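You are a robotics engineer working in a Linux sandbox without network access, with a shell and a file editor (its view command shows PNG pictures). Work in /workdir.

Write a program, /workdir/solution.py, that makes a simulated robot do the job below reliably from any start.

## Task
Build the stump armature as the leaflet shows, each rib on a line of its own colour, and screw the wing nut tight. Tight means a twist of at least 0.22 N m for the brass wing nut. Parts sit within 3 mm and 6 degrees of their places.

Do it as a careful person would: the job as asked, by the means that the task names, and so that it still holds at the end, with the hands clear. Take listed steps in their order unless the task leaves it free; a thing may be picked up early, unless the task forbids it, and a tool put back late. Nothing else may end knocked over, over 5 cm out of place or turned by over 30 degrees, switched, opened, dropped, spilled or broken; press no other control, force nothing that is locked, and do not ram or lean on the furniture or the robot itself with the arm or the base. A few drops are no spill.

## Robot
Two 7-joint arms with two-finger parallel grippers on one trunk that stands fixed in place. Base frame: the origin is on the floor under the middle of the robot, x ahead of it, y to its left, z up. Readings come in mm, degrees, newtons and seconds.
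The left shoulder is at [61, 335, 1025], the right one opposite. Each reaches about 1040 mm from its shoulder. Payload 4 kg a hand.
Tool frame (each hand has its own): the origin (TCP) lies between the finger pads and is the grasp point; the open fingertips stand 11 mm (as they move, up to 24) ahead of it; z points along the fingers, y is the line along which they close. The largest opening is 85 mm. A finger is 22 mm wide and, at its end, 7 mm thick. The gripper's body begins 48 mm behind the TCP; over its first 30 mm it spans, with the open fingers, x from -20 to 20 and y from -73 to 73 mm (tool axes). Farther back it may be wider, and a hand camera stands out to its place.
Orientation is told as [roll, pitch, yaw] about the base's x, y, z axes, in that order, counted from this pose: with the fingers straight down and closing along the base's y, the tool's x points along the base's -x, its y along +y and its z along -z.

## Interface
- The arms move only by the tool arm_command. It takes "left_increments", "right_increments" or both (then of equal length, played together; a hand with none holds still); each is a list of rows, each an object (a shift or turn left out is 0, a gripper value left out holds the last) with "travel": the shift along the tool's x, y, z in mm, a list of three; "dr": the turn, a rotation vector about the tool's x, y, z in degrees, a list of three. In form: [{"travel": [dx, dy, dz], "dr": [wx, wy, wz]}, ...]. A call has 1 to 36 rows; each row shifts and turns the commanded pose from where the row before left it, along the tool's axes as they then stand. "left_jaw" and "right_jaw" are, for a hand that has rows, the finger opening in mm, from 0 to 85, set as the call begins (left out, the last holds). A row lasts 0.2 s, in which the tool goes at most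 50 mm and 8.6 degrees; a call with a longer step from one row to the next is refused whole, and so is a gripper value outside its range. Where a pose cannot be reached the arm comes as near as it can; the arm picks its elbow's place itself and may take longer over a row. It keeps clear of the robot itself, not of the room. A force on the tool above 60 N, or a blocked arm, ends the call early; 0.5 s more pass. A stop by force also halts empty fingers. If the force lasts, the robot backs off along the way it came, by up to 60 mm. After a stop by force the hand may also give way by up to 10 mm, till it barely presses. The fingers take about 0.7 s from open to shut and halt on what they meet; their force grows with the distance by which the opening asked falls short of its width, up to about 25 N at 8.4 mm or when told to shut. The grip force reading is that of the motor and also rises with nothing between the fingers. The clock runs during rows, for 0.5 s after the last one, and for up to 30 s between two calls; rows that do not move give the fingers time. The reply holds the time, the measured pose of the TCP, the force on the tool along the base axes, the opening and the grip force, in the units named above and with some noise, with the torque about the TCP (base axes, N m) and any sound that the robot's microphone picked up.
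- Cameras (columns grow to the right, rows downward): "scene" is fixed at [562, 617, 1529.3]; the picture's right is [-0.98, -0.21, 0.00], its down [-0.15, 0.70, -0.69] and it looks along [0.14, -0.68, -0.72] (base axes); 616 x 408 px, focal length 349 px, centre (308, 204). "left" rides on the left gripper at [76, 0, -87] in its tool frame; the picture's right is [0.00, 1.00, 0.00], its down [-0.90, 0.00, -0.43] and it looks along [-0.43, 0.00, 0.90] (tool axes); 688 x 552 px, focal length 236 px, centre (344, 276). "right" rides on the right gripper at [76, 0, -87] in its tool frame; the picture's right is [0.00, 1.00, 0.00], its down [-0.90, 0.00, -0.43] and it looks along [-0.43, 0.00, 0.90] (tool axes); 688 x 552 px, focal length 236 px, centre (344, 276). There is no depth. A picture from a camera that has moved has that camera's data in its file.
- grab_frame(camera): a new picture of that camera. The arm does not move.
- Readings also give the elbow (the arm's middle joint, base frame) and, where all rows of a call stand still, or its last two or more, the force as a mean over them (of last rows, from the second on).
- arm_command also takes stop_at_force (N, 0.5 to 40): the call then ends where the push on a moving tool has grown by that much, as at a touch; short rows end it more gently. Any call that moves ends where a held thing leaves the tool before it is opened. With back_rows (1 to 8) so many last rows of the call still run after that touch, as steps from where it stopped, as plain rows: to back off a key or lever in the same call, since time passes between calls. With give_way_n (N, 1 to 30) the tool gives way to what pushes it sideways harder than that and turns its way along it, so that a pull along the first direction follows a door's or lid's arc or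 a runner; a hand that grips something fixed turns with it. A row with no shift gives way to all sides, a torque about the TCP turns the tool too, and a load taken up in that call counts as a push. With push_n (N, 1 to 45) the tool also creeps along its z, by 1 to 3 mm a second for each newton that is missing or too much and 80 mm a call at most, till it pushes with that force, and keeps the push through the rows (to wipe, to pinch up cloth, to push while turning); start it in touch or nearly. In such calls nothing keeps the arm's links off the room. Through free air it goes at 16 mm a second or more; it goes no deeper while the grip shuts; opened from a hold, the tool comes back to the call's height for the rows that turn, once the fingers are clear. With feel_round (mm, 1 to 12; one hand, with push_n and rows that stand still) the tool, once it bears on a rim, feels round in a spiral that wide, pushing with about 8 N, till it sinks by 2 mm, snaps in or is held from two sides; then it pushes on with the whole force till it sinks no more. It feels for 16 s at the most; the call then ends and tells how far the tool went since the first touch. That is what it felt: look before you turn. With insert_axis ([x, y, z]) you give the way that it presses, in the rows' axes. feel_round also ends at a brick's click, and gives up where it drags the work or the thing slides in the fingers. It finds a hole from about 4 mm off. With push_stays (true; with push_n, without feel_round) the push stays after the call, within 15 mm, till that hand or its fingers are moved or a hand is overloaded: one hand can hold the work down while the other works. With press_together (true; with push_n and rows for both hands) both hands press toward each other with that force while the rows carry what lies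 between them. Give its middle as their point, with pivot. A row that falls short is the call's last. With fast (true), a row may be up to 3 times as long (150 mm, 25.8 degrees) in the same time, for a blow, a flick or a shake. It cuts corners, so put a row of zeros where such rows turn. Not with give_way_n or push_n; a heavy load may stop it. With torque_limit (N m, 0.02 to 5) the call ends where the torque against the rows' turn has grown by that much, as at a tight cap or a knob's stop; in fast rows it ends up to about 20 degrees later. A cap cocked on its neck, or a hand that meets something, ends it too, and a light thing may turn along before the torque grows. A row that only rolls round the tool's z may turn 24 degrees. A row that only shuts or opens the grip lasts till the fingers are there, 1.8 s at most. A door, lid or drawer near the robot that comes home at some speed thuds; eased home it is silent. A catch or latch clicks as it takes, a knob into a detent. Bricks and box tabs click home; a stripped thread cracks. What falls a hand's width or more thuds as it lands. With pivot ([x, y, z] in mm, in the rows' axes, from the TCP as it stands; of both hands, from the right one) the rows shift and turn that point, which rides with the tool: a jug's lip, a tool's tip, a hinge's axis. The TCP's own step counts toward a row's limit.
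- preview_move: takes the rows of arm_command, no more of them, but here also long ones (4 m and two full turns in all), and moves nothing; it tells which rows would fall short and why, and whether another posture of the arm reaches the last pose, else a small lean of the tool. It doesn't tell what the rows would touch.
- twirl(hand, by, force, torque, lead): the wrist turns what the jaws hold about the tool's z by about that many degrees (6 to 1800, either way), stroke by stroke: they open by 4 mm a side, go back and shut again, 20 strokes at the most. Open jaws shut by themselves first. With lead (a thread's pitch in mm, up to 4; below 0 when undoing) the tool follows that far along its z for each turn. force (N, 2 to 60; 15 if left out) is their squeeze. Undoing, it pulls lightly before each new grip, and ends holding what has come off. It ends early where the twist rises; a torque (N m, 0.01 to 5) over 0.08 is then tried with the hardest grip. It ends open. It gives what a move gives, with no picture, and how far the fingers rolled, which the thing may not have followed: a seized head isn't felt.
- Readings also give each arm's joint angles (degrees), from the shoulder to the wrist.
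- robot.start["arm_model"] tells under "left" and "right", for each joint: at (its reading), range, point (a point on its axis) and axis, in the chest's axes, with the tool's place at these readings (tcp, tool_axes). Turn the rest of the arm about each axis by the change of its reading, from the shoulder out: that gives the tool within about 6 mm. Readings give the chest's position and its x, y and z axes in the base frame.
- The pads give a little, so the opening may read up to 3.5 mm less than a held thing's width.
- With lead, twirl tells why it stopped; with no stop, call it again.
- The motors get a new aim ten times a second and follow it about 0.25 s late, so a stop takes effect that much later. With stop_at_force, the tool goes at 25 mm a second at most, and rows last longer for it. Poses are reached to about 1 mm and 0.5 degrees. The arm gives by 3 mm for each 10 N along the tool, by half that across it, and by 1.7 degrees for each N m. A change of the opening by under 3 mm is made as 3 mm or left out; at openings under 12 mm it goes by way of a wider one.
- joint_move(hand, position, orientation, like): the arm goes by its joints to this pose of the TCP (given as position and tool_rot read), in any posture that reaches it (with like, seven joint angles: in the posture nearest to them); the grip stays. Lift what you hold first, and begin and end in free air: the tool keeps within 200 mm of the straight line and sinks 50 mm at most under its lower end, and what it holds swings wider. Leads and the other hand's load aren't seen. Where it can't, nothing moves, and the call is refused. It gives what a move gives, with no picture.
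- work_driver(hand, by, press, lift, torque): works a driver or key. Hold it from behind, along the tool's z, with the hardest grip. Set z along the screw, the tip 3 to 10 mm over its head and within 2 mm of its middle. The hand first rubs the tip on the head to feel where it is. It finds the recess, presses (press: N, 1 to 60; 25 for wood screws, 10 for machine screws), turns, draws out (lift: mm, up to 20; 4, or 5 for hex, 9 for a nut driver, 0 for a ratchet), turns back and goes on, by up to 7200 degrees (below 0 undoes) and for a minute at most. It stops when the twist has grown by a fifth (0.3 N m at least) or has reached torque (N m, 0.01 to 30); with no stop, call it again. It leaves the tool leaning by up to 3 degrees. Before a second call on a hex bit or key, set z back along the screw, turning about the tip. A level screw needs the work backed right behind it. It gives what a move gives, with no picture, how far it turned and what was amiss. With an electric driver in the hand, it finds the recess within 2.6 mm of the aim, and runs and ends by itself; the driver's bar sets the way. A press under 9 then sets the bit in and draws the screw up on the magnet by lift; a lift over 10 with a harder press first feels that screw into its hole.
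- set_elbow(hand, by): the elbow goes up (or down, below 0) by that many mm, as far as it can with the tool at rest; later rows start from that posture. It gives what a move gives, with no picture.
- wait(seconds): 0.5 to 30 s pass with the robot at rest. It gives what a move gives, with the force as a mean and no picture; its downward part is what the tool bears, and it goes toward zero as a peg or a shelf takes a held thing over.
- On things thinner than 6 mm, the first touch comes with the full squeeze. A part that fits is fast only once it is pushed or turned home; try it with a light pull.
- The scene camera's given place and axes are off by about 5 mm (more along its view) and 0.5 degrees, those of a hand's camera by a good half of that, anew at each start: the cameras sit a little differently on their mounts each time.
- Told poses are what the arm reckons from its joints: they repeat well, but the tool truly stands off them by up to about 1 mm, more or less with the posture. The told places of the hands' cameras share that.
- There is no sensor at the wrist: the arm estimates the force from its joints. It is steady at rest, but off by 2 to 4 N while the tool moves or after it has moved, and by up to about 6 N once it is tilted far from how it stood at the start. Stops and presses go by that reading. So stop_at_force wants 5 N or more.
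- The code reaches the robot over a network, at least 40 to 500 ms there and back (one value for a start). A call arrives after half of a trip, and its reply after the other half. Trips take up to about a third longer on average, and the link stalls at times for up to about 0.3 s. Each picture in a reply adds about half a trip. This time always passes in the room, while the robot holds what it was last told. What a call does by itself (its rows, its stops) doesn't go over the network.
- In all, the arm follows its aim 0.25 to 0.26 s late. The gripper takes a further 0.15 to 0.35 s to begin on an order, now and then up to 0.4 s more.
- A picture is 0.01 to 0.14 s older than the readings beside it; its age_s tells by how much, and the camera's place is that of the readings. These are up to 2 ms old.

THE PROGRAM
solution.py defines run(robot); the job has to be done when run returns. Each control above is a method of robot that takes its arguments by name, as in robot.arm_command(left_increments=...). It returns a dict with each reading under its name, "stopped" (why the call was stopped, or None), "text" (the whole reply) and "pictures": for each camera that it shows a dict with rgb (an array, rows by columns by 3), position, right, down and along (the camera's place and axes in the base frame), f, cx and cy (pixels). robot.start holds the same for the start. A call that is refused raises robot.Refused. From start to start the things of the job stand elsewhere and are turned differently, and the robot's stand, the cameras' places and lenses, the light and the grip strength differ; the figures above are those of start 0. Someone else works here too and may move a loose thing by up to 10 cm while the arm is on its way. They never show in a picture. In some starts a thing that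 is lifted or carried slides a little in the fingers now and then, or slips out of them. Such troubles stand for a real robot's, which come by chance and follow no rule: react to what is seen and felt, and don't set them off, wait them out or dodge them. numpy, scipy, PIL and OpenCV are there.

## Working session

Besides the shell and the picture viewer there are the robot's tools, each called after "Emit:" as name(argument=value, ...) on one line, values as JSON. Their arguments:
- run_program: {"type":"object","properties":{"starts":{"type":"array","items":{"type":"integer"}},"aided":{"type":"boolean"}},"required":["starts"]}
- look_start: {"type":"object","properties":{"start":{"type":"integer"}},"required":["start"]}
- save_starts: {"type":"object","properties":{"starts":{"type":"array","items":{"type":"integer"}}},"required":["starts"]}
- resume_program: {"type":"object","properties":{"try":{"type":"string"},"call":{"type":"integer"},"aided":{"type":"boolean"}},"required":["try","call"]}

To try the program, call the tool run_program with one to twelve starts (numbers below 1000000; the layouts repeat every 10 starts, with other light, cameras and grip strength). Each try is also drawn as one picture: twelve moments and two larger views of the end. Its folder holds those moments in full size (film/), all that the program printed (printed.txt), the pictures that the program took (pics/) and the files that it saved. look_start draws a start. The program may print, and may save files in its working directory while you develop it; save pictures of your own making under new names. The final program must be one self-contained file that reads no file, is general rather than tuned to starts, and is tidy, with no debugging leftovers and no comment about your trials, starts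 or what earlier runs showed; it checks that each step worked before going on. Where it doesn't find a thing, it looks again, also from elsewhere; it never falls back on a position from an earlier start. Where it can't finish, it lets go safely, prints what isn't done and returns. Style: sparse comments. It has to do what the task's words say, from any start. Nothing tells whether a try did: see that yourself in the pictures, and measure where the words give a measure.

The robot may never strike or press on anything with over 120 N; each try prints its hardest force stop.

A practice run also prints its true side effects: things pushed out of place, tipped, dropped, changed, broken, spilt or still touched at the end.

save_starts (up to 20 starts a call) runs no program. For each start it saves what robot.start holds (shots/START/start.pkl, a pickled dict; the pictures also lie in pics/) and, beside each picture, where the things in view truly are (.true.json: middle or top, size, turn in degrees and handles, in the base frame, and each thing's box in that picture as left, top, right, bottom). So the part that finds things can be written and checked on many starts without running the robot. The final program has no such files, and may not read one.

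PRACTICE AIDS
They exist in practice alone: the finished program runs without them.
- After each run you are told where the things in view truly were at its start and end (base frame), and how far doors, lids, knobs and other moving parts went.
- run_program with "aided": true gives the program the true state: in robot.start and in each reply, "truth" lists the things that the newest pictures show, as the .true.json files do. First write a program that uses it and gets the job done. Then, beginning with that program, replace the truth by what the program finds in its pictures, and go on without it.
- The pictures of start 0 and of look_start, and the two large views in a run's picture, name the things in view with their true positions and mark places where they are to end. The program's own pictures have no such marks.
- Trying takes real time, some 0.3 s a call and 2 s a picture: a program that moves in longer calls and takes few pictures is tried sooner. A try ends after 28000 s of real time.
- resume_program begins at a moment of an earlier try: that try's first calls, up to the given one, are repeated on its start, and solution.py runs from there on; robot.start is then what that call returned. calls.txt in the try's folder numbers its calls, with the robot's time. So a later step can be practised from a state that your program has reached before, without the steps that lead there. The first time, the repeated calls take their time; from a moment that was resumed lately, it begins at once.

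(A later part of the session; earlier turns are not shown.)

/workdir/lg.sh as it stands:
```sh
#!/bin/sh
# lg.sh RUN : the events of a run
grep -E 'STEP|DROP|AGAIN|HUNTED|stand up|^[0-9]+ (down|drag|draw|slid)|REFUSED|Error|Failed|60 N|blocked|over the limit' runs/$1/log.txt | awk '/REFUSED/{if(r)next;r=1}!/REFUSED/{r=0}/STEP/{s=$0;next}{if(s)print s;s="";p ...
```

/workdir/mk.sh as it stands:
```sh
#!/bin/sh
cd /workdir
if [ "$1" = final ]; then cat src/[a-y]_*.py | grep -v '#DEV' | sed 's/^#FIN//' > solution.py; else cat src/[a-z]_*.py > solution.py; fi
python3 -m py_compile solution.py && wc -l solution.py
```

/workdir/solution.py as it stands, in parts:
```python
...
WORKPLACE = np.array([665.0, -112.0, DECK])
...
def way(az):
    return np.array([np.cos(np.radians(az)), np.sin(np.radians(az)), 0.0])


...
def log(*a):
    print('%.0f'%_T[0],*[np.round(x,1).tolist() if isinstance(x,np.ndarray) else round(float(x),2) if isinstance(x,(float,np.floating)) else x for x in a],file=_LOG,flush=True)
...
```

Emit:
run_program(starts=[80,81,82,83,84,85])

```text
start 80: the program ran to its end; ended at 1056 s after 439 calls; force stops 0; side effects: none; picture: runs/034_start80/film.png
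truly, at the start (base frame, mm): armature base middle [673.0, -114.0, 834.0], turned -81.0 degrees; large slotted disc middle [610.0, 103.0, 752.0], turned -88.0 degrees; spacer tube middle [706.0, 210.0, 750.0], turned -76.0 degrees; small slotted disc middle [607.0, 262.0, 752.0], turned -55.0 degrees; spacer tube middle [719.0, 265.0, 750.0], turned -106.0 degrees; small slotted disc middle [780.0, 89.0, 752.0], turned -32.0 degrees; spacer tube middle [667.0, 358.0, 750.0], turned -82.0 degrees; red root rib middle [754.0, -302.0, 811.0], turned -1.0 degrees; blue branch rib middle [749.0, -440.0, 811.0], turned -1.0 degrees; red root rib middle [753.0, -348.0, 811.0], turned -1.0 degrees; blue branch rib middle [749.0, -486.0, 811.0], turned -1.0 degrees; red root rib middle [753.0, -394.0, 811.0], turned -1.0 degrees; blue branch rib middle [748.0, -532.0, 811.0], turned -1.0 degrees; branch stub middle [601.0, -273.0, 762.0], turned -105.0 degrees; branch stub middle [608.0, -363.0, 762.0], turned -89.0 degrees; branch stub middle [608.0, -412.0, 762.0], turned -96.0 degrees
truly, at the end (base frame, mm): armature base middle [672.0, -113.0, 834.0], turned -81.0 degrees; large slotted disc middle [672.0, -114.0, 796.0], turned -141.0 degrees; small slotted disc middle [672.0, -114.0, 884.0], turned -142.0 degrees; small slotted disc middle [672.0, -113.0, 840.0], turned -81.0 degrees; red root rib middle [613.0, -91.0, 829.0], turned 159.0 degrees; blue branch rib middle [663.0, -54.0, 829.0], turned 100.0 degrees; red root rib middle [721.0, -74.0, 829.0], turned 39.0 degrees; blue branch rib middle [625.0, -151.0, 829.0], turned -141.0 degrees; red root rib middle [682.0, -176.0, 829.0], turned -81.0 degrees; blue branch rib middle [728.0, -135.0, 829.0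], turned -20.0 degrees; branch stub middle [657.0, -18.0, 843.0], turned -1.0 degrees; branch stub middle [597.0, -175.0, 843.0], turned -178.0 degrees; branch stub middle [763.0, -148.0, 843.0], turned -103.0 degrees; crown ring middle [672.0, -114.0, 903.0], turned -122.0 degrees; brass wing nut middle [672.0, -113.0, 929.0], turned -46.0 degrees; vent pin middle [651.0, 545.0, 779.0], turned -90.0 degrees
Trying again: the large disc slipped out.

start 81: the program ran to its end; ended at 943 s after 414 calls; force stops 0; side effects: none; picture: runs/034_start81/film.png
truly, at the start (base frame, mm): armature base middle [655.0, -108.0, 834.0], turned -84.0 degrees; large slotted disc middle [626.0, 97.0, 752.0], turned -92.0 degrees; spacer tube middle [674.0, 215.0, 750.0], turned -106.0 degrees; small slotted disc middle [578.0, 253.0, 752.0], turned -71.0 degrees; spacer tube middle [730.0, 220.0, 750.0], turned -98.0 degrees; small slotted disc middle [770.0, 108.0, 752.0], turned -69.0 degrees; spacer tube middle [618.0, 358.0, 750.0], turned -96.0 degrees; red root rib middle [769.0, -291.0, 811.0], turned -4.0 degrees; blue branch rib middle [756.0, -428.0, 811.0], turned -4.0 degrees; red root rib middle [765.0, -337.0, 811.0], turned -4.0 degrees; blue branch rib middle [752.0, -474.0, 811.0], turned -4.0 degrees; red root rib middle [762.0, -383.0, 811.0], turned -4.0 degrees; blue branch rib middle [749.0, -520.0, 811.0], turned -4.0 degrees; branch stub middle [582.0, -257.0, 762.0], turned -97.0 degrees; branch stub middle [632.0, -302.0, 762.0], turned -120.0 degrees; branch stub middle [662.0, -402.0, 762.0], turned -64.0 degrees
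truly, at the end (base frame, mm): armature base middle [655.0, -108.0, 834.0], turned -84.0 degrees; large slotted disc middle [654.0, -108.0, 796.0], turned -144.0 degrees; small slotted disc middle [654.0, -108.0, 884.0], turned 154.0 degrees; small slotted disc middle [654.0, -108.0, 840.0], turned -144.0 degrees; red root rib middle [597.0, -82.0, 829.0], turned 156.0 degrees; blue branch rib middle [648.0, -48.0, 829.0], turned 97.0 degrees; red root rib middle [706.0, -71.0, 829.0], turned 37.0 degrees; blue branch rib middle [605.0, -143.0, 829.0], turned -143.0 degrees; red root rib middle [661.0, -171.0, 829.0], turned -83.0 degrees; blue branch rib middle [709.0, -133.0, 829.0], turned -23.0 degrees; branch stub middle [644.0, -11.0, 843.0], turned 1.0 degrees; branch stub middle [576.0, -165.0, 843.0], turned 126.0 degrees; branch stub middle [743.0, -147.0, 843.0], turned -27.0 degrees; crown ring middle [654.0, -108.0, 903.0], turned -151.0 degrees; brass wing nut middle [655.0, -108.0, 929.0], turned -60.0 degrees; rib rack middle [757.0, -405.0, 751.0], turned -94.0 degrees

start 82: the program ran to its end; ended at 1045 s after 433 calls; force stops 0; side effects: none; picture: runs/034_start82/film.png
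truly, at the start (base frame, mm): armature base middle [683.0, -105.0, 834.0], turned -93.0 degrees; large slotted disc middle [606.0, 95.0, 752.0], turned -86.0 degrees; spacer tube middle [836.0, 81.0, 750.0], turned -96.0 degrees; small slotted disc middle [637.0, 278.0, 752.0], turned -60.0 degrees; spacer tube middle [728.0, 255.0, 750.0], turned -90.0 degrees; small slotted disc middle [731.0, 96.0, 752.0], turned -90.0 degrees; spacer tube middle [746.0, 346.0, 750.0], turned -79.0 degrees; red root rib middle [741.0, -272.0, 811.0], turned -1.0 degrees; blue branch rib middle [735.0, -410.0, 811.0], turned -1.0 degrees; red root rib middle [740.0, -318.0, 811.0], turned -1.0 degrees; blue branch rib middle [734.0, -456.0, 811.0], turned -1.0 degrees; red root rib middle [739.0, -364.0, 811.0], turned -1.0 degrees; blue branch rib middle [732.0, -502.0, 811.0], turned -1.0 degrees; branch stub middle [634.0, -250.0, 762.0], turned -84.0 degrees; branch stub middle [560.0, -315.0, 762.0], turned -69.0 degrees; branch stub middle [563.0, -430.0, 762.0], turned -107.0 degrees
truly, at the end (base frame, mm): armature base middle [683.0, -105.0, 834.0], turned -93.0 degrees; large slotted disc middle [683.0, -105.0, 796.0], turned -154.0 degrees; small slotted disc middle [683.0, -105.0, 884.0], turned -156.0 degrees; small slotted disc middle [683.0, -105.0, 840.0], turned -155.0 degrees; red root rib middle [632.0, -70.0, 829.0], turned 146.0 degrees; blue branch rib middle [688.0, -45.0, 829.0], turned 87.0 degrees; red root rib middle [740.0, -78.0, 829.0], turned 26.0 degrees; blue branch rib middle [629.0, -132.0, 829.0], turned -153.0 degrees; red root rib middle [678.0, -168.0, 829.0], turned -94.0 degrees; blue branch rib middle [733.0, -140.0, 829.0],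 turned -35.0 degrees; branch stub middle [690.0, -9.0, 843.0], turned 1.0 degrees; branch stub middle [596.0, -148.0, 843.0], turned -147.0 degrees; branch stub middle [763.0, -161.0, 843.0], turned 3.0 degrees; crown ring middle [684.0, -105.0, 903.0], turned 163.0 degrees; brass wing nut middle [683.0, -105.0, 929.0], turned -66.0 degrees; rib rack middle [735.0, -390.0, 751.0], turned -91.0 degrees

start 83: the program ran to its end; ended at 1025 s after 409 calls; force stops 0; side effects: none; picture: runs/034_start83/film.png
truly, at the start (base frame, mm): armature base middle [636.0, -103.0, 834.0], turned -98.0 degrees; large slotted disc middle [641.0, 105.0, 752.0], turned -90.0 degrees; spacer tube middle [728.0, 204.0, 750.0], turned -85.0 degrees; small slotted disc middle [625.0, 279.0, 752.0], turned -59.0 degrees; spacer tube middle [724.0, 247.0, 750.0], turned -88.0 degrees; small slotted disc middle [786.0, 104.0, 752.0], turned -52.0 degrees; spacer tube middle [770.0, 346.0, 750.0], turned -70.0 degrees; red root rib middle [744.0, -325.0, 811.0], turned 1.0 degrees; blue branch rib middle [744.0, -463.0, 811.0], turned 1.0 degrees; red root rib middle [745.0, -371.0, 811.0], turned 1.0 degrees; blue branch rib middle [744.0, -509.0, 811.0], turned 1.0 degrees; red root rib middle [746.0, -417.0, 811.0], turned 1.0 degrees; blue branch rib middle [745.0, -555.0, 811.0], turned 1.0 degrees; branch stub middle [632.0, -268.0, 762.0], turned -101.0 degrees; branch stub middle [582.0, -334.0, 762.0], turned -71.0 degrees; branch stub middle [647.0, -394.0, 762.0], turned -124.0 degrees
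truly, at the end (base frame, mm): armature base middle [636.0, -103.0, 834.0], turned -98.0 degrees; large slotted disc middle [636.0, -103.0, 796.0], turned -98.0 degrees; small slotted disc middle [635.0, -103.0, 884.0], turned -99.0 degrees; small slotted disc middle [635.0, -103.0, 840.0], turned -38.0 degrees; red root rib middle [586.0, -64.0, 829.0], turned 143.0 degrees; blue branch rib middle [644.0, -43.0, 829.0], turned 83.0 degrees; red root rib middle [694.0, -79.0, 829.0], turned 22.0 degrees; blue branch rib middle [580.0, -125.0, 829.0], turned -157.0 degrees; red root rib middle [627.0, -165.0, 829.0], turned -98.0 degrees; blue branch rib middle [683.0, -139.0, 829.0], turned -36.0 degrees; branch stub middle [648.0, -7.0, 843.0], turned 6.0 degrees; branch stub middle [546.0, -139.0, 843.0], turned 171.0 degrees; branch stub middle [713.0, -161.0, 843.0], turned -108.0 degrees; crown ring middle [635.0, -103.0, 903.0], turned -152.0 degrees; brass wing nut middle [636.0, -103.0, 929.0], turned -48.0 degrees; vent pin middle [651.0, 545.0, 779.0], turned -90.0 degrees

start 84: the program ran to its end; ended at 968 s after 417 calls; force stops 0; side effects: none; picture: runs/034_start84/film.png
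truly, at the start (base frame, mm): armature base middle [693.0, -113.0, 834.0], turned -86.0 degrees; large slotted disc middle [575.0, 90.0, 752.0], turned -76.0 degrees; spacer tube middle [745.0, 188.0, 750.0], turned -119.0 degrees; small slotted disc middle [634.0, 242.0, 752.0], turned -47.0 degrees; spacer tube middle [777.0, 265.0, 750.0], turned -82.0 degrees; small slotted disc middle [767.0, 86.0, 752.0], turned -73.0 degrees; spacer tube middle [657.0, 341.0, 750.0], turned -92.0 degrees; red root rib middle [769.0, -278.0, 811.0], turned -7.0 degrees; blue branch rib middle [750.0, -415.0, 811.0], turned -7.0 degrees; red root rib middle [764.0, -324.0, 811.0], turned -7.0 degrees; blue branch rib middle [744.0, -460.0, 811.0], turned -7.0 degrees; red root rib middle [758.0, -369.0, 811.0], turned -7.0 degrees; blue branch rib middle [739.0, -506.0, 811.0], turned -7.0 degrees; branch stub middle [572.0, -281.0, 762.0], turned -123.0 degrees; branch stub middle [520.0, -260.0, 762.0], turned -101.0 degrees; branch stub middle [654.0, -394.0, 762.0], turned -109.0 degrees
truly, at the end (base frame, mm): armature base middle [693.0, -113.0, 834.0], turned -86.0 degrees; large slotted disc middle [693.0, -113.0, 796.0], turned -85.0 degrees; small slotted disc middle [693.0, -113.0, 884.0], turned -87.0 degrees; small slotted disc middle [693.0, -113.0, 840.0], turned -146.0 degrees; red root rib middle [636.0, -85.0, 829.0], turned 155.0 degrees; blue branch rib middle [688.0, -53.0, 829.0], turned 94.0 degrees; red root rib middle [745.0, -77.0, 829.0], turned 34.0 degrees; blue branch rib middle [643.0, -147.0, 829.0], turned -145.0 degrees; red root rib middle [697.0, -176.0, 829.0], turned -86.0 degrees; blue branch rib middle [747.0, -139.0, 829.0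], turned -24.0 degrees; branch stub middle [686.0, -16.0, 843.0], turned -5.0 degrees; branch stub middle [613.0, -168.0, 843.0], turned 165.0 degrees; branch stub middle [780.0, -154.0, 843.0], turned 9.0 degrees; crown ring middle [693.0, -113.0, 903.0], turned -144.0 degrees; brass wing nut middle [693.0, -113.0, 929.0], turned -50.0 degrees; vent pin middle [651.0, 545.0, 779.0], turned -90.0 degrees

start 85: the program ran to its end; ended at 996 s after 421 calls; force stops 0; side effects: none; picture: runs/034_start85/film.png
truly, at the start (base frame, mm): armature base middle [647.0, -116.0, 834.0], turned -90.0 degrees; large slotted disc middle [577.0, 93.0, 752.0], turned -77.0 degrees; spacer tube middle [842.0, 120.0, 750.0], turned -103.0 degrees; small slotted disc middle [625.0, 244.0, 752.0], turned -65.0 degrees; spacer tube middle [732.0, 201.0, 750.0], turned -104.0 degrees; small slotted disc middle [750.0, 72.0, 752.0], turned -59.0 degrees; spacer tube middle [736.0, 317.0, 750.0], turned -84.0 degrees; red root rib middle [734.0, -302.0, 811.0], turned -1.0 degrees; blue branch rib middle [728.0, -440.0, 811.0], turned -1.0 degrees; red root rib middle [733.0, -348.0, 811.0], turned -1.0 degrees; blue branch rib middle [727.0, -486.0, 811.0], turned -1.0 degrees; red root rib middle [732.0, -394.0, 811.0], turned -1.0 degrees; blue branch rib middle [726.0, -532.0, 811.0], turned -1.0 degrees; branch stub middle [556.0, -296.0, 762.0], turned -76.0 degrees; branch stub middle [635.0, -316.0, 762.0], turned -79.0 degrees; branch stub middle [535.0, -385.0, 762.0], turned -125.0 degrees
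truly, at the end (base frame, mm): armature base middle [646.0, -116.0, 834.0], turned -90.0 degrees; large slotted disc middle [646.0, -116.0, 796.0], turned -150.0 degrees; small slotted disc middle [646.0, -116.0, 884.0], turned -151.0 degrees; small slotted disc middle [646.0, -116.0, 840.0], turned -90.0 degrees; red root rib middle [592.0, -84.0, 829.0], turned 151.0 degrees; blue branch rib middle [646.0, -56.0, 829.0], turned 91.0 degrees; red root rib middle [701.0, -85.0, 829.0], turned 31.0 degrees; blue branch rib middle [594.0, -146.0, 829.0], turned -149.0 degrees; red root rib middle [646.0, -179.0, 829.0], turned -89.0 degrees; blue branch rib middle [698.0, -147.0, 829.0], turned -30.0 degrees; branch stub middle [562.0, -165.0, 843.0], turned 173.0 degrees; branch stub middle [645.0, -19.0, 843.0], turned 47.0 degrees; branch stub middle [730.0, -165.0, 843.0], turned -75.0 degrees; crown ring middle [646.0, -116.0, 903.0], turned -116.0 degrees; brass wing nut middle [646.0, -116.0, 929.0], turned -59.0 degrees; vent pin middle [651.0, 545.0, 779.0], turned -90.0 degrees
```

```bash
cd /workdir; ls runs/034_start80; for s in 80 81 82 83 84 85; do echo == $s; grep -E 'square|twist' runs/034_start$s/log.txt | cut -c1-60 | tr '\n' ';'; echo; ./lg.sh 034_start$s; done; cat src/a_head.py | head -100
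```

```text
calls.txt
film
film.png
fits0.jpg
fits1.jpg
fits2.jpg
fits3.jpg
log.txt
pics
printed.txt
solution.py
states.pkl
views.pkl
== 80
431 square 0.07 -0.05 39.12;468 square -0.07 0.24 39.16;507 square -0.06 0.32 39.16;553 square -0.15 0.47 39.1;598 square -0.28 0.84 38.89;638 square 0.13 0.67 39.22;898 twist 0.19 -0.1 -0.37;904 twist 0.36 -0.1 -0.58;912 twist 0.38 -0.1 -0.86;
51 STEP 2
51 draw [671,-115,764] [675,-112,764] 0.0 0.24
93 STEP 4
110 AGAIN the large disc slipped out
== 81
321 square -0.09 0.47 36.47;356 square -0.15 0.91 36.41;395 square 0.34 0.36 36.43;438 square -0.15 0.64 36.57;482 square -0.08 0.7 36.41;520 square 0.31 0.37 36.49;770 twist 0.04 0.03 -0.27;788 twist 0.21 0.04 -0.37;795 twist 0.44 0.04 -0.68;802 twist 0.46 0.04 -0.86;
52 STEP 2
52 draw [654,-109,763] [655,-112,764] 0.0 0.14
== 82
339 square 0.07 -0.34 27.21;376 square 0.53 -1.24 27.19;393 square 0.47 -0.62 27.09;435 square 0.14 -0.91 27.31;478 square 0.24 -1.28 27.26;498 square 0.22 0.02 27.31;545 square 0.14 -0.18 27.61;588 square 0.12 -0.31 27.08;858 twist 0.17 0.09 -0.35;865 twist 0.23 0.09 -0.53;872 twist 0.18 0.09 -0.78;880 twist 0.36 0.09 -1.03;887 twist 0.33 0.09 -1.44;
49 STEP 2
49 draw [684,-104,764] [685,-102,764] 4.45 1.89
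== 83
352 square 0.12 -0.3 21.99;392 square -0.23 0.19 22.05;437 square -0.22 0.44 21.96;478 square 0.01 0.43 21.97;529 square 0.09 0.36 21.94;571 square 0.18 0.14 22.12;725 twist -0.0 0.04 0.01;854 twist 0.25 0.03 -0.31;861 twist 0.28 0.03 -0.36;869 twist 0.46 0.03 -0.55;
51 STEP 2
51 draw [634,-102,764] [645,-102,764] 1.45 0.51
== 84
330 square 0.02 0.1 34.41;364 square 0.01 0.07 34.44;403 square -0.61 0.92 34.35;447 square 0.69 0.04 34.45;490 square -0.29 0.43 34.24;527 square -0.27 0.76 34.5;794 twist 0.0 0.16 -0.58;813 twist 0.27 0.16 -0.77;819 twist 0.39 0.16 -0.98;
47 STEP 2
47 draw [692,-112,763] [695,-112,764] 0.0 0.13
== 85
336 square -0.02 -0.22 30.44;372 square -0.19 0.26 30.44;412 square 0.07 0.09 30.46;451 square -0.45 0.76 30.53;496 square -0.09 0.82 30.36;538 square 0.28 0.48 30.4;801 twist 0.26 0.1 -0.19;808 twist 0.23 0.1 -0.42;815 twist 0.08 0.1 -0.55;825 twist 0.25 0.1 -0.7;832 twist 0.36 0.1 -0.94;839 twist 0.42 0.1 -1.31;
51 STEP 2
51 draw [646,-116,763] [645,-112,764] 0.0 0.25
582 STEP 16
586 REFUSED [500,380,1060] [-53,22,-75,122,4,0,23] [-7,11,0,91,-1,66,7] it found no way there; nothing moved
from contextlib import suppress
from copy import copy
from functools import cached_property
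from itertools import product

import cv2
import numpy as np
from scipy import ndimage
from scipy.spatial import cKDTree
from scipy.spatial.transform import Rotation as Rot

TABLE = 740.0
RACK = 746.0
DECK = 764.0
TIP = 929.0
UP = np.array([0.0, 0.0, 1.0])
WORKPLACE = np.array([665.0, -112.0, DECK])
FLIP = np.diag([-1.0, 1.0, -1.0])


class Failed(Exception):
    """The job cannot be finished."""


class Again(Failed):
    """A step went wrong and has to be tried anew."""


def rot(axis, deg):
    c, s = np.cos(np.radians(deg)), np.sin(np.radians(deg))
    return np.array({'x': [[1, 0, 0], [0, c, -s], [0, s, c]],
                     'y': [[c, 0, s], [0, 1, 0], [-s, 0, c]],
                     'z': [[c, -s, 0], [s, c, 0], [0, 0, 1]]}[axis], float)


def spin(v):
    return Rot.from_rotvec(v, degrees=True).as_matrix()


def unspin(R):
    return Rot.from_matrix(R).as_rotvec(degrees=True)


def roll_pitch_yaw(R):
    yaw = azimuth(R[:, 0])
    M = rot('z', -yaw) @ R
    return [azimuth([M[1, 1], -M[1, 2]]), azimuth([M[0, 0], -M[2, 0]]), yaw]


def wrap(a, period=360.0):
    return (a + period / 2) % period - period / 2


def norm(v):
    return float(np.linalg.norm(v))


def unit(v):
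    return np.asarray(v, float) / max(norm(v), 1e-9)


def way(az):
    return np.array([np.cos(np.radians(az)), np.sin(np.radians(az)), 0.0])


def azimuth(v):
    return float(np.degrees(np.arctan2(v[1], v[0])))


def at(p, z):
    return np.array([p[0], p[1], z], float)


def grid(xs, ys, zs):
    return np.stack(np.meshgrid(xs, ys, zs), -1).reshape(-1, 3).astype(float)


def pointing(axis):
    """Axes with z along this one and x level."""
    x = unit(np.cross(UP, axis) + [1e-6, 0, 0])
    return np.array([x, np.cross(axis, x), axis]).T


def tool(az, tilt):
    """Tool axes with the camera towards az and the fingers tilted from straight down that way."""
    return rot('z', az) @ rot('y', -tilt) @ np.diag([1.0, -1.0, -1.0])


def tip_reach(opening):
    return float(np.interp(opening, [12, 25, 40, 60, 85], [23.5, 23.2, 21.7, 18.0, 10.5]))
```

```bash
cd /workdir; cat src/b_arm.py; cat exp3.py
```

```text
# ---------------------------------------------------------------- arms

class Arm:
    LIMITS = np.array([175, 126, 175, 145, 175, 117, 175.0])
    UPPER, FORE, HAND = 420.8, 314.3, 309.5

    def __init__(self, robot, side):
        self.robot, self.side = robot, side
        self.sign = 1 if side == 'left' else -1
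        self.shoulder = np.array([60.0, 331.0 * self.sign, 1025.0])
        self.mount, self.wood = np.zeros(6), None
        self.held = self.taken = self.lost = None
        self.misses = []
        self.read(robot.start)
        self.aim, self.aim_R = self.p, self.R
        C, M = camera_pose((robot.start['pictures'].get(side) or robot.grab_frame(camera=side)['pictures'][side]))
        self.camera = self.R.T @ (C - self.p), self.R.T @ M

    def read(self, reply):
        s = self.side
        self.reply = reply
        self.p = np.array(reply[s + '_position'], float)
        self.R = Rot.from_euler('xyz', reply[s + '_tool_rot'], degrees=True).as_matrix() @ FLIP
        self.force = np.array(reply[s + '_wrist_force'], float)
        self.twist = reply[s + '_torque'][2]
        self.width = reply[s + '_gripper_width']
        self.joints = np.array(reply[s + '_joint angles'], float)
        self.stopped = reply['stopped']

    def check_hold(self):
        if self.held and (self.width < 1 or 'left the tool' in (self.stopped or '')):
            self.lose(self.held.on(self), 'slipped out')

    def lose(self, thing, how):
        self.held, self.lost = None, thing
        raise Again(f'the {thing.kind.name} {how}')

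    def facing(self, p):
        return azimuth(np.asarray(p) - self.shoulder)

    def bearing(self, az, p):
        """An azimuth at p, unwrapped to the range through which the wrist can turn."""
        middle = self.facing(p) + 10 * self.sign
        return middle + wrap(az - middle)

    def heading(self, p, R):
        return self.bearing(azimuth(R[:, 0] + np.cross(UP, R[:, 1])), p)

    def eased(self, p, R):
        """The pose, leaning towards the shoulder by as much as the reach asks."""
        leans = (spin(a * way(self.facing(p) - 90)) @ R for a in range(0, 45, 3))
        return p, next((Q for Q in leans if norm(p - self.HAND * Q[:, 2] - self.shoulder) < 712), R)

    def raised(self, p, R):
        return self.eased(p + 150 * UP, R)

    def holding(self, thing):
        """The pose of the hand that puts what it holds there."""
        R = thing.R @ self.held.R.T
        return thing.p - R @ self.held.p, R

    def postures(self, p, R):
        """Elbow-up joint angles for a pose, each with a cost that grows near the limits of the arm."""
        wrist = p - self.HAND * R[:, 2]
        a, b, d = self.UPPER, self.FORE, norm(wrist - self.shoulder)
        if not 250 < d < 728:
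            return []
        n = (wrist - self.shoulder) / d
        up = unit(UP - n * n[2])
        along = (a * a - b * b + d * d) / (2 * d)
        found = []
        for swivel in range(-60, 61, 15):
            out = up * np.cos(np.radians(swivel)) + np.cross(n, up) * np.sin(np.radians(swivel))
            u = (n * along + np.sqrt(a * a - along ** 2) * out) / a
            q1, q2 = azimuth(u), np.degrees(np.arccos(u[2]))
            A = rot('z', q1) @ rot('y', q2)
            g = A.T @ (n * d - u * a) / b
            q3, q4 = azimuth(g), np.degrees(np.arccos(g[2]))
            M = (A @ rot('z', q3) @ rot('y', q4)).T @ R @ np.diag([-1.0, -1.0, 1.0])
            q5, q6, q7 = azimuth(M[:, 2]), np.degrees(np.arccos(M[2, 2])), azimuth([-M[2, 0], M[2, 1]])
            for w in ((q5, q6, q7), (wrap(q5 + 180), -q6, wrap(q7 + 180))):
                q = np.array([-q1, q2, q3, q4, *w]) * [self.sign, 1, self.sign, 1, self.sign, 1, self.sign]
                cramp = np.sum(np.maximum(0, 20 - self.LIMITS + abs(q)) ** 2) / 60 + max(0, d - 700) ** 2 / 150
                if self.side == 'right':
                    cramp += min(30, max(0, 25 - q[5])) ** 2 / 60
                found.append((abs(swivel) / 30 + abs(q[4]) / 90 + cramp, q))
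        return found

    def strain(self, p, R):
        return min((cost for cost, _ in self.postures(p, R)), default=1e3)

    def jump(self, p, R, halvings=2):
        """Go by the joints to the best posture for a pose; where that is refused, by way of the pose halfway."""
        postures = sorted(self.postures(p, R), key=lambda c: c[0] + abs(c[1] - self.joints).sum() / 500)
        for _, like in postures[:4]:
            if norm(self.p - p) < 4 and abs(like - self.joints).max() < 35:
                return
            try:
                self.read(self.robot.joint_move(hand=self.side, position=p.tolist(),
                                                orientation=roll_pitch_yaw(R @ FLIP), like=like.tolist()))
            except self.robot.Refused as why:  #DEV
#FIN            except self.robot.Refused:
                log('REFUSED', p, self.joints, like, str(why)[:200])  #DEV
                continue
            self.aim, self.aim_R = (self.p, self.R) if self.stopped else (p, R)
            trace(self, 'jump', p, R)  #DEV
            return self.check_hold()
        if not (postures and halvings):
            return self.go((p, R))
        poses = self.between(self.aim, self.aim_R, p, R, 40, 8)
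        halfway, Q = poses[len(poses) // 2]
        self.jump(*self.eased(at(halfway, max(halfway[2], 1000)), Q), halvings - 1)
        self.jump(p, R, halvings - 1)

    def turn_to(self, p, R):
        """How far the wrist has to turn about the upright to get to a pose, the turn of the whole arm aside."""
        return self.heading(p, R) - self.facing(p) - self.heading(self.aim, self.aim_R) + self.facing(self.aim)

    def between(self, p0, R0, p1, R1, step, turn):
        """Poses along a straight line; the wrist turns the way that keeps its last joint in range."""
        az0, az1 = self.heading(p0, R0), self.heading(p1, R1)
        off = az0 - self.facing(p0)
        if p0 is self.aim and abs(off) > 140 and off * self.sign * self.joints[6] > 0:
            az0 -= 360 * np.sign(off)
        d_az = wrap(az1 - az0) if abs(wrap(az1 - az0)) < 25 else az1 - az0
        rest0 = rot('z', -az0) @ R0
        lean = unspin(rot('z', -az1) @ R1 @ rest0.T)
        n = int(max(1, np.ceil(norm(p1 - p0) / step), np.ceil((abs(d_az) + norm(lean)) / turn)))
        return [(p0 + (p1 - p0) * k, rot('z', az0 + d_az * k) @ spin(lean * k) @ rest0)
                for k in np.arange(1, n + 1) / n]

    def play(self, poses, jaw=None, **options):
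        for i in range(0, len(poses), 36):
            rows = []
            for p, R in poses[i:i + 36]:
                rows.append({'travel': (self.aim_R.T @ (p - self.aim)).tolist(),
                             'dr': unspin(self.aim_R.T @ R).tolist()})
                self.aim, self.aim_R = p, R
            call = {self.side + '_increments': rows, **options}
            if jaw is not None and i == 0:
                call[self.side + '_jaw'] = float(jaw)
            self.read(self.robot.arm_command(**call))
            if self.stopped or options.keys() & {'push_n', 'give_way_n'}:
                self.aim, self.aim_R = self.p, self.R
                break
        trace(self, 'play', *poses[-1], options)  #DEV
        self.check_hold()
        if self.stopped and not options:
            raise Again('the arm met something on its way')
        return not self.stopped

    def go(self, *stops, jaw=None, step=40.0, turn=8.0, **options):
        """Move through stops, each a position or a (position, axes) pair; False if a touch asked for ended it."""
        poses, p0, R0 = [], self.aim, self.aim_R
        for stop in stops:
            p1, R1 = stop if isinstance(stop, tuple) else (stop, R0)
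            p1 = np.array(p1, float)
            poses += self.between(p0, R0, p1, R1, step, turn)
            p0, R0 = p1, R1
        done = self.play(poses, jaw, **options)
        if done and not options and norm(self.p - self.aim) < 12:
            trust = 0.5 if norm(self.p - self.aim) < 1.5 else 0.85
            self.aim = self.aim + trust * (self.p - self.aim)
            self.aim_R = spin(trust * unspin(self.R @ self.aim_R.T)) @ self.aim_R
        return done

    def travel(self, p, R, over=990.0, jaw=None):
        """Up to the height over, across, and down; a wide turn is made by the joints, lest the elbow swing out."""
        if abs(self.turn_to(p, R)) > 70:
            self.go(self.eased(at(self.aim, 1050), self.aim_R))
            self.jump(*self.eased(at(p, 1050), R))
        stops = [self.eased(at(self.aim, over), self.aim_R)] * int(self.aim[2] < over - 5)
        stops += [self.eased(at(p, over), R)] * int(p[2] < over - 5)
        return self.go(*stops * (norm(at(p - self.aim, 0)) > 25), (p, R), jaw=jaw)

    def probe(self, p, force, fine=12.0):
        """Go straight towards p, slowly at the end, and stop at a touch; True if there was one."""
        R, near = self.aim_R, p + min(fine, norm(self.aim - p)) * unit(self.aim - p)
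        poses = self.between(self.aim, R, near, R, 40, 8) + self.between(near, R, p, R, 2.5, 8)
        return not self.play(poses, stop_at_force=force)

    def feel(self, axis, push, wide):
        """Feel round for a hole along an axis, and push into it."""
        self.play([(self.aim, self.aim_R)] * 3, push_n=push, feel_round=wide, insert_axis=(self.R.T @ axis).tolist())

    def roll(self, by, step, jaw=None, sink=0.0, rest=0, **options):
        """Turn about the fingers' line, once they have had the time to reach a new opening."""
        shares = [0] * 4 * (jaw is not None) + [*np.linspace(0, 1, int(np.ceil(abs(by) / step)) + 1)[1:]] + [1] * rest
        return self.play([(self.aim - k * sink * UP, self.aim_R @ rot('z', k * by)) for k in shares], jaw, **options)

    def settle(self, p, R, within=0.6):
        for _ in range(3):
            if norm(self.p - p) < within and norm(unspin(self.R @ R.T)) < 0.6:
                break
            self.go((p, R))

    def raise_elbow(self):
        with suppress(self.robot.Refused):
            self.read(self.robot.set_elbow(hand=self.side, by=250))
        self.aim, self.aim_R = self.p, self.R

    def grip(self, opening):
        if opening:
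            self.held = None
        self.play([(self.aim, self.aim_R)], opening)

    def look(self):
        pic = self.robot.grab_frame(camera=self.side)['pictures'][self.side]
        C, M = camera_pose(pic)
        self.R = spin(unspin(M @ self.camera[1].T))
        self.p = C - self.R @ self.camera[0]
        view = View(pic, self)
        keep(view, self)  #DEV
        return view


def hand_boxes(opening):
    tip, y = tip_reach(opening), opening / 2
    return np.array([(-11, 11, y, y + 7, tip - 9, tip), (-11, 11, y, y + 11, tip - 36, tip - 9),
                     (-20, 20, y - 6, y + 13, -80, tip - 37), (-14, 14, y, y + 33, -80, tip - 43),
                     (-14, 14, 0, 66, -100, -58), (-14, 14, 0, y / 2 + 49, -58, -42),
                     (-38, 38, 0, 45, -130, -72), (-52, 86, 0, 20, -126, -82), (-46, 46, 0, 46, -330, -126)])


def clearance(p, R, opening, points):
    """The least distance of the hand at a pose from the points."""
    boxes, q = hand_boxes(opening), (points - p) @ R
    q[:, 1] = abs(q[:, 1])
    outside = np.maximum(0, np.maximum(boxes[:, None, ::2] - q, q - boxes[:, None, 1::2]))
    return float(np.sqrt((outside ** 2).sum(2).min(initial=1e4)))


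def headroom(p, R, opening):
    """The heights of the fingertips and of the rest of the hand over the table."""
    ends = hand_boxes(opening).reshape(-1, 3, 2) * np.array([R[2, 0], -abs(R[2, 1]), R[2, 2]])[:, None]
    heights = p[2] - TABLE + ends.min(2).sum(1)
    return heights[:2].min(), heights[2:].min()


import random
_play=Arm.play;DROP=[None];TR=[[]];PDROP={'spacer':.15,'large disc':.1,'small disc':.1,'cap':.25,'red rib':.45,'blue rib':.45,'wing nut':.6,'stub':.35}
def play(self,poses,jaw=None,**o):
    if DROP[0] is not None and self.held and len(poses)>3 and not o:
        k=min(DROP[0],len(poses)-2);DROP[0]=None
        _play(self,poses[:k-1]);h=self.held;self.held=None
        _play(self,poses[k-1:k+2],self.width+14);log('DROP',h.kind.name,k,h.on(self).p)
        self.held=h;_play(self,[(self.aim,self.aim_R)],0)
    return _play(self,poses,jaw,**o)
Arm.play=play
_look=Arm.look
def look(self):
    class P:
        def __init__(s,r): s.r=r
        def grab_frame(s,**k):
            r=s.r.grab_frame(**k);TR.append(r.get('truth',[]));return r
    r=self.robot;self.robot=P(r)
    try: return _look(self)
    finally: self.robot=r
Arm.look=look
_fetch=Job.fetch;DONE=set()
def fetch(self,arm,kind,grasps):
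    _fetch(self,arm,kind,grasps)
    if len(self.built) not in DONE:
        DONE.add(len(self.built))
        if random.random()<PDROP[kind.name]: DROP[0]=random.randint(4,15)
Job.fetch=fetch
_hunt=Job.hunt
def hunt(self,arm,kind,lost):
    t=None
    try: t=_hunt(self,arm,kind,lost);return t
    finally:
        key={'cap':'crown'}.get(kind.name,kind.name.split()[0])
        c=[x for T in TR[-3:] for x in T if key in x['name']]
        log('HUNTED',kind.name,t and t.middle,t and t.lean,'truth',sorted({tuple(x['centre']) for x in c},key=lambda p:norm(np.array(p)-t.middle) if t else 0)[:1 if t else 4])
        pickle.dump(TR,open('truths.pkl','wb'))
Job.hunt=hunt

_skip0=skip
def skip(job,n):
    if n==12 and random.random()<.4:
        d=60*way(random.uniform(0,360));log('DROP fake rack shift',d)
        for t in {id(t):t for t in job.slots+[t for t in job.loose if t.kind in RIBS and not t.stray]}.values(): t.p=t.p+d
    return _skip0(job,n)
```

```bash
cd /workdir; for s in 82 84; do awk '/STEP 17/{f=1}/STEP 18/{f=0}f' runs/034_start$s/log.txt | grep -v -E 'sight|placed' | sed 's/.* T \([-0-9.]*\) w \([0-9.]*\).*\]\(.*\)/T\1 w\2 \3/' | cut -c1-40 | tr '\n' ';'; echo; echo; done
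```

```text
688 STEP 17;T0.13 w56.9    ;T0.12 w17.9    ;T0.16 w17.9    ;T0.2 w17.9    ;T0.11 w17.9    ;T0.17 w17.9    ;T0.1 w17.9    ;T-0.02 w17.9    ;T0.04 w17.9    ;T0.25 w17.9    ;T-0.01 w17.9  {'torque_limit': 0.3}  ;T0.03 w53.8    ;T0.2 w17.9  {'torque_limit': 0.3}  ;T0.21 w53.8    ;T0.09 w17.2  {'torque_limit': 0.3}  ;T0.06 w54.2    ;T0.11 w16.8  {'torque_limit': 0.3}  ;T0.03 w53.8    ;T0.21 w16.8  {'torque_limit': 0.3}  ;T0.01 w53.8    ;T-0.19 w16.4  {'torque_limit': 0.3}  ;T0.14 w53.8    ;T0.04 w16.4  {'torque_limit': 0.3}  ;T0.05 w53.8    ;T0.0 w16.4  {'torque_limit': 0.3}  ;T-0.02 w53.8    ;T0.14 w16.8  {'torque_limit': 0.3}  ;T0.15 w53.8    ;T0.15 w16.4  {'torque_limit': 0.3}  ;T0.12 w53.8    ;T-0.07 w16.8  {'torque_limit': 0.3}  ;T0.09 w53.8    ;T-0.06 w16.8  {'torque_limit': 0.3} stop;T0.13 w16.8    ;T0.43 w16.8    ;T0.29 w17.2    ;T0.19 w17.2    ;858 twist 0.17 0.09 -0.35;T0.17 w17.2    ;T0.29 w17.6    ;T0.34 w17.6    ;T0.49 w17.6    ;865 twist 0.23 0.09 -0.53;T0.16 w17.6    ;T0.16 w17.6    ;T0.37 w17.6    ;T0.37 w17.6    ;872 twist 0.18 0.09 -0.78;T0.53 w17.6    ;T0.38 w17.6    ;T0.39 w18.3    ;T0.51 w18.3    ;880 twist 0.36 0.09 -1.03;T0.29 w18.3    ;T0.55 w18.3    ;T0.38 w18.3    ;T0.46 w18.3    ;887 twist 0.33 0.09 -1.44;T0.03 w54.2    ;T0.16 w53.8    ;T0.03 w53.8    ;T-0.21 w54.2    ;T-0.08 w70.6    ;

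633 STEP 17;T0.22 w56.5    ;T0.21 w56.5    ;T0.21 w56.5    ;T0.16 w18.0    ;T0.11 w18.0    ;T0.12 w18.0    ;T0.16 w18.0    ;T0.18 w18.0    ;T0.14 w18.0    ;T0.16 w18.0    ;T0.24 w18.0    ;T0.25 w18.0    ;T0.2 w18.0  {'torque_limit': 0.3}  ;T0.11 w54.0    ;T0.12 w18.0  {'torque_limit': 0.3}  ;T0.07 w54.0    ;T0.13 w17.5  {'torque_limit': 0.3}  ;T0.05 w54.5    ;T0.15 w16.8  {'torque_limit': 0.3}  ;T0.1 w54.0    ;T0.19 w16.8  {'torque_limit': 0.3}  ;T0.03 w54.0    ;T0.1 w16.5  {'torque_limit': 0.3}  ;T0.18 w54.0    ;T0.13 w16.8  {'torque_limit': 0.3}  ;T0.13 w54.0    ;T0.13 w16.8  {'torque_limit': 0.3}  ;T0.12 w54.0    ;T0.07 w16.8  {'torque_limit': 0.3}  ;T0.09 w54.0    ;T0.18 w16.8  {'torque_limit': 0.3}  ;T0.11 w54.0    ;T0.19 w16.8  {'torque_limit': 0.3}  ;T-0.05 w54.0    ;T0.05 w16.8  {'torque_limit': 0.3} stopp;T0.13 w16.8    ;T0.16 w16.8    ;T0.19 w16.8    ;T0.16 w16.8    ;794 twist 0.0 0.16 -0.58;T0.35 w17.5  {'torque_limit': 0.3}  ;T0.04 w53.5    ;T0.17 w17.2  {'torque_limit': 0.3} stopp;T0.23 w17.2    ;T0.48 w17.5    ;T0.42 w17.5    ;T0.62 w18.0    ;813 twist 0.27 0.16 -0.77;T0.59 w18.0    ;T0.46 w18.0    ;T0.65 w18.0    ;T0.52 w18.0    ;819 twist 0.39 0.16 -0.98;T0.05 w54.0    ;T0.19 w54.0    ;T0.08 w54.0    ;T0.17 w54.0    ;T0.15 w70.0    ;
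```

```bash
cd /workdir; cat > exp6.py <<'E'

import random
WORKPLACE[:] = WORKPLACE + 90*way(random.uniform(0,360))
_skip0=skip
def skip(job,n):
    if n==2: log('draw WORK',WORKPLACE)
    return n>3 or _skip0(job,n)
E
./mk.sh; cat exp6.py >> solution.py
```

```text
1816 solution.py
```

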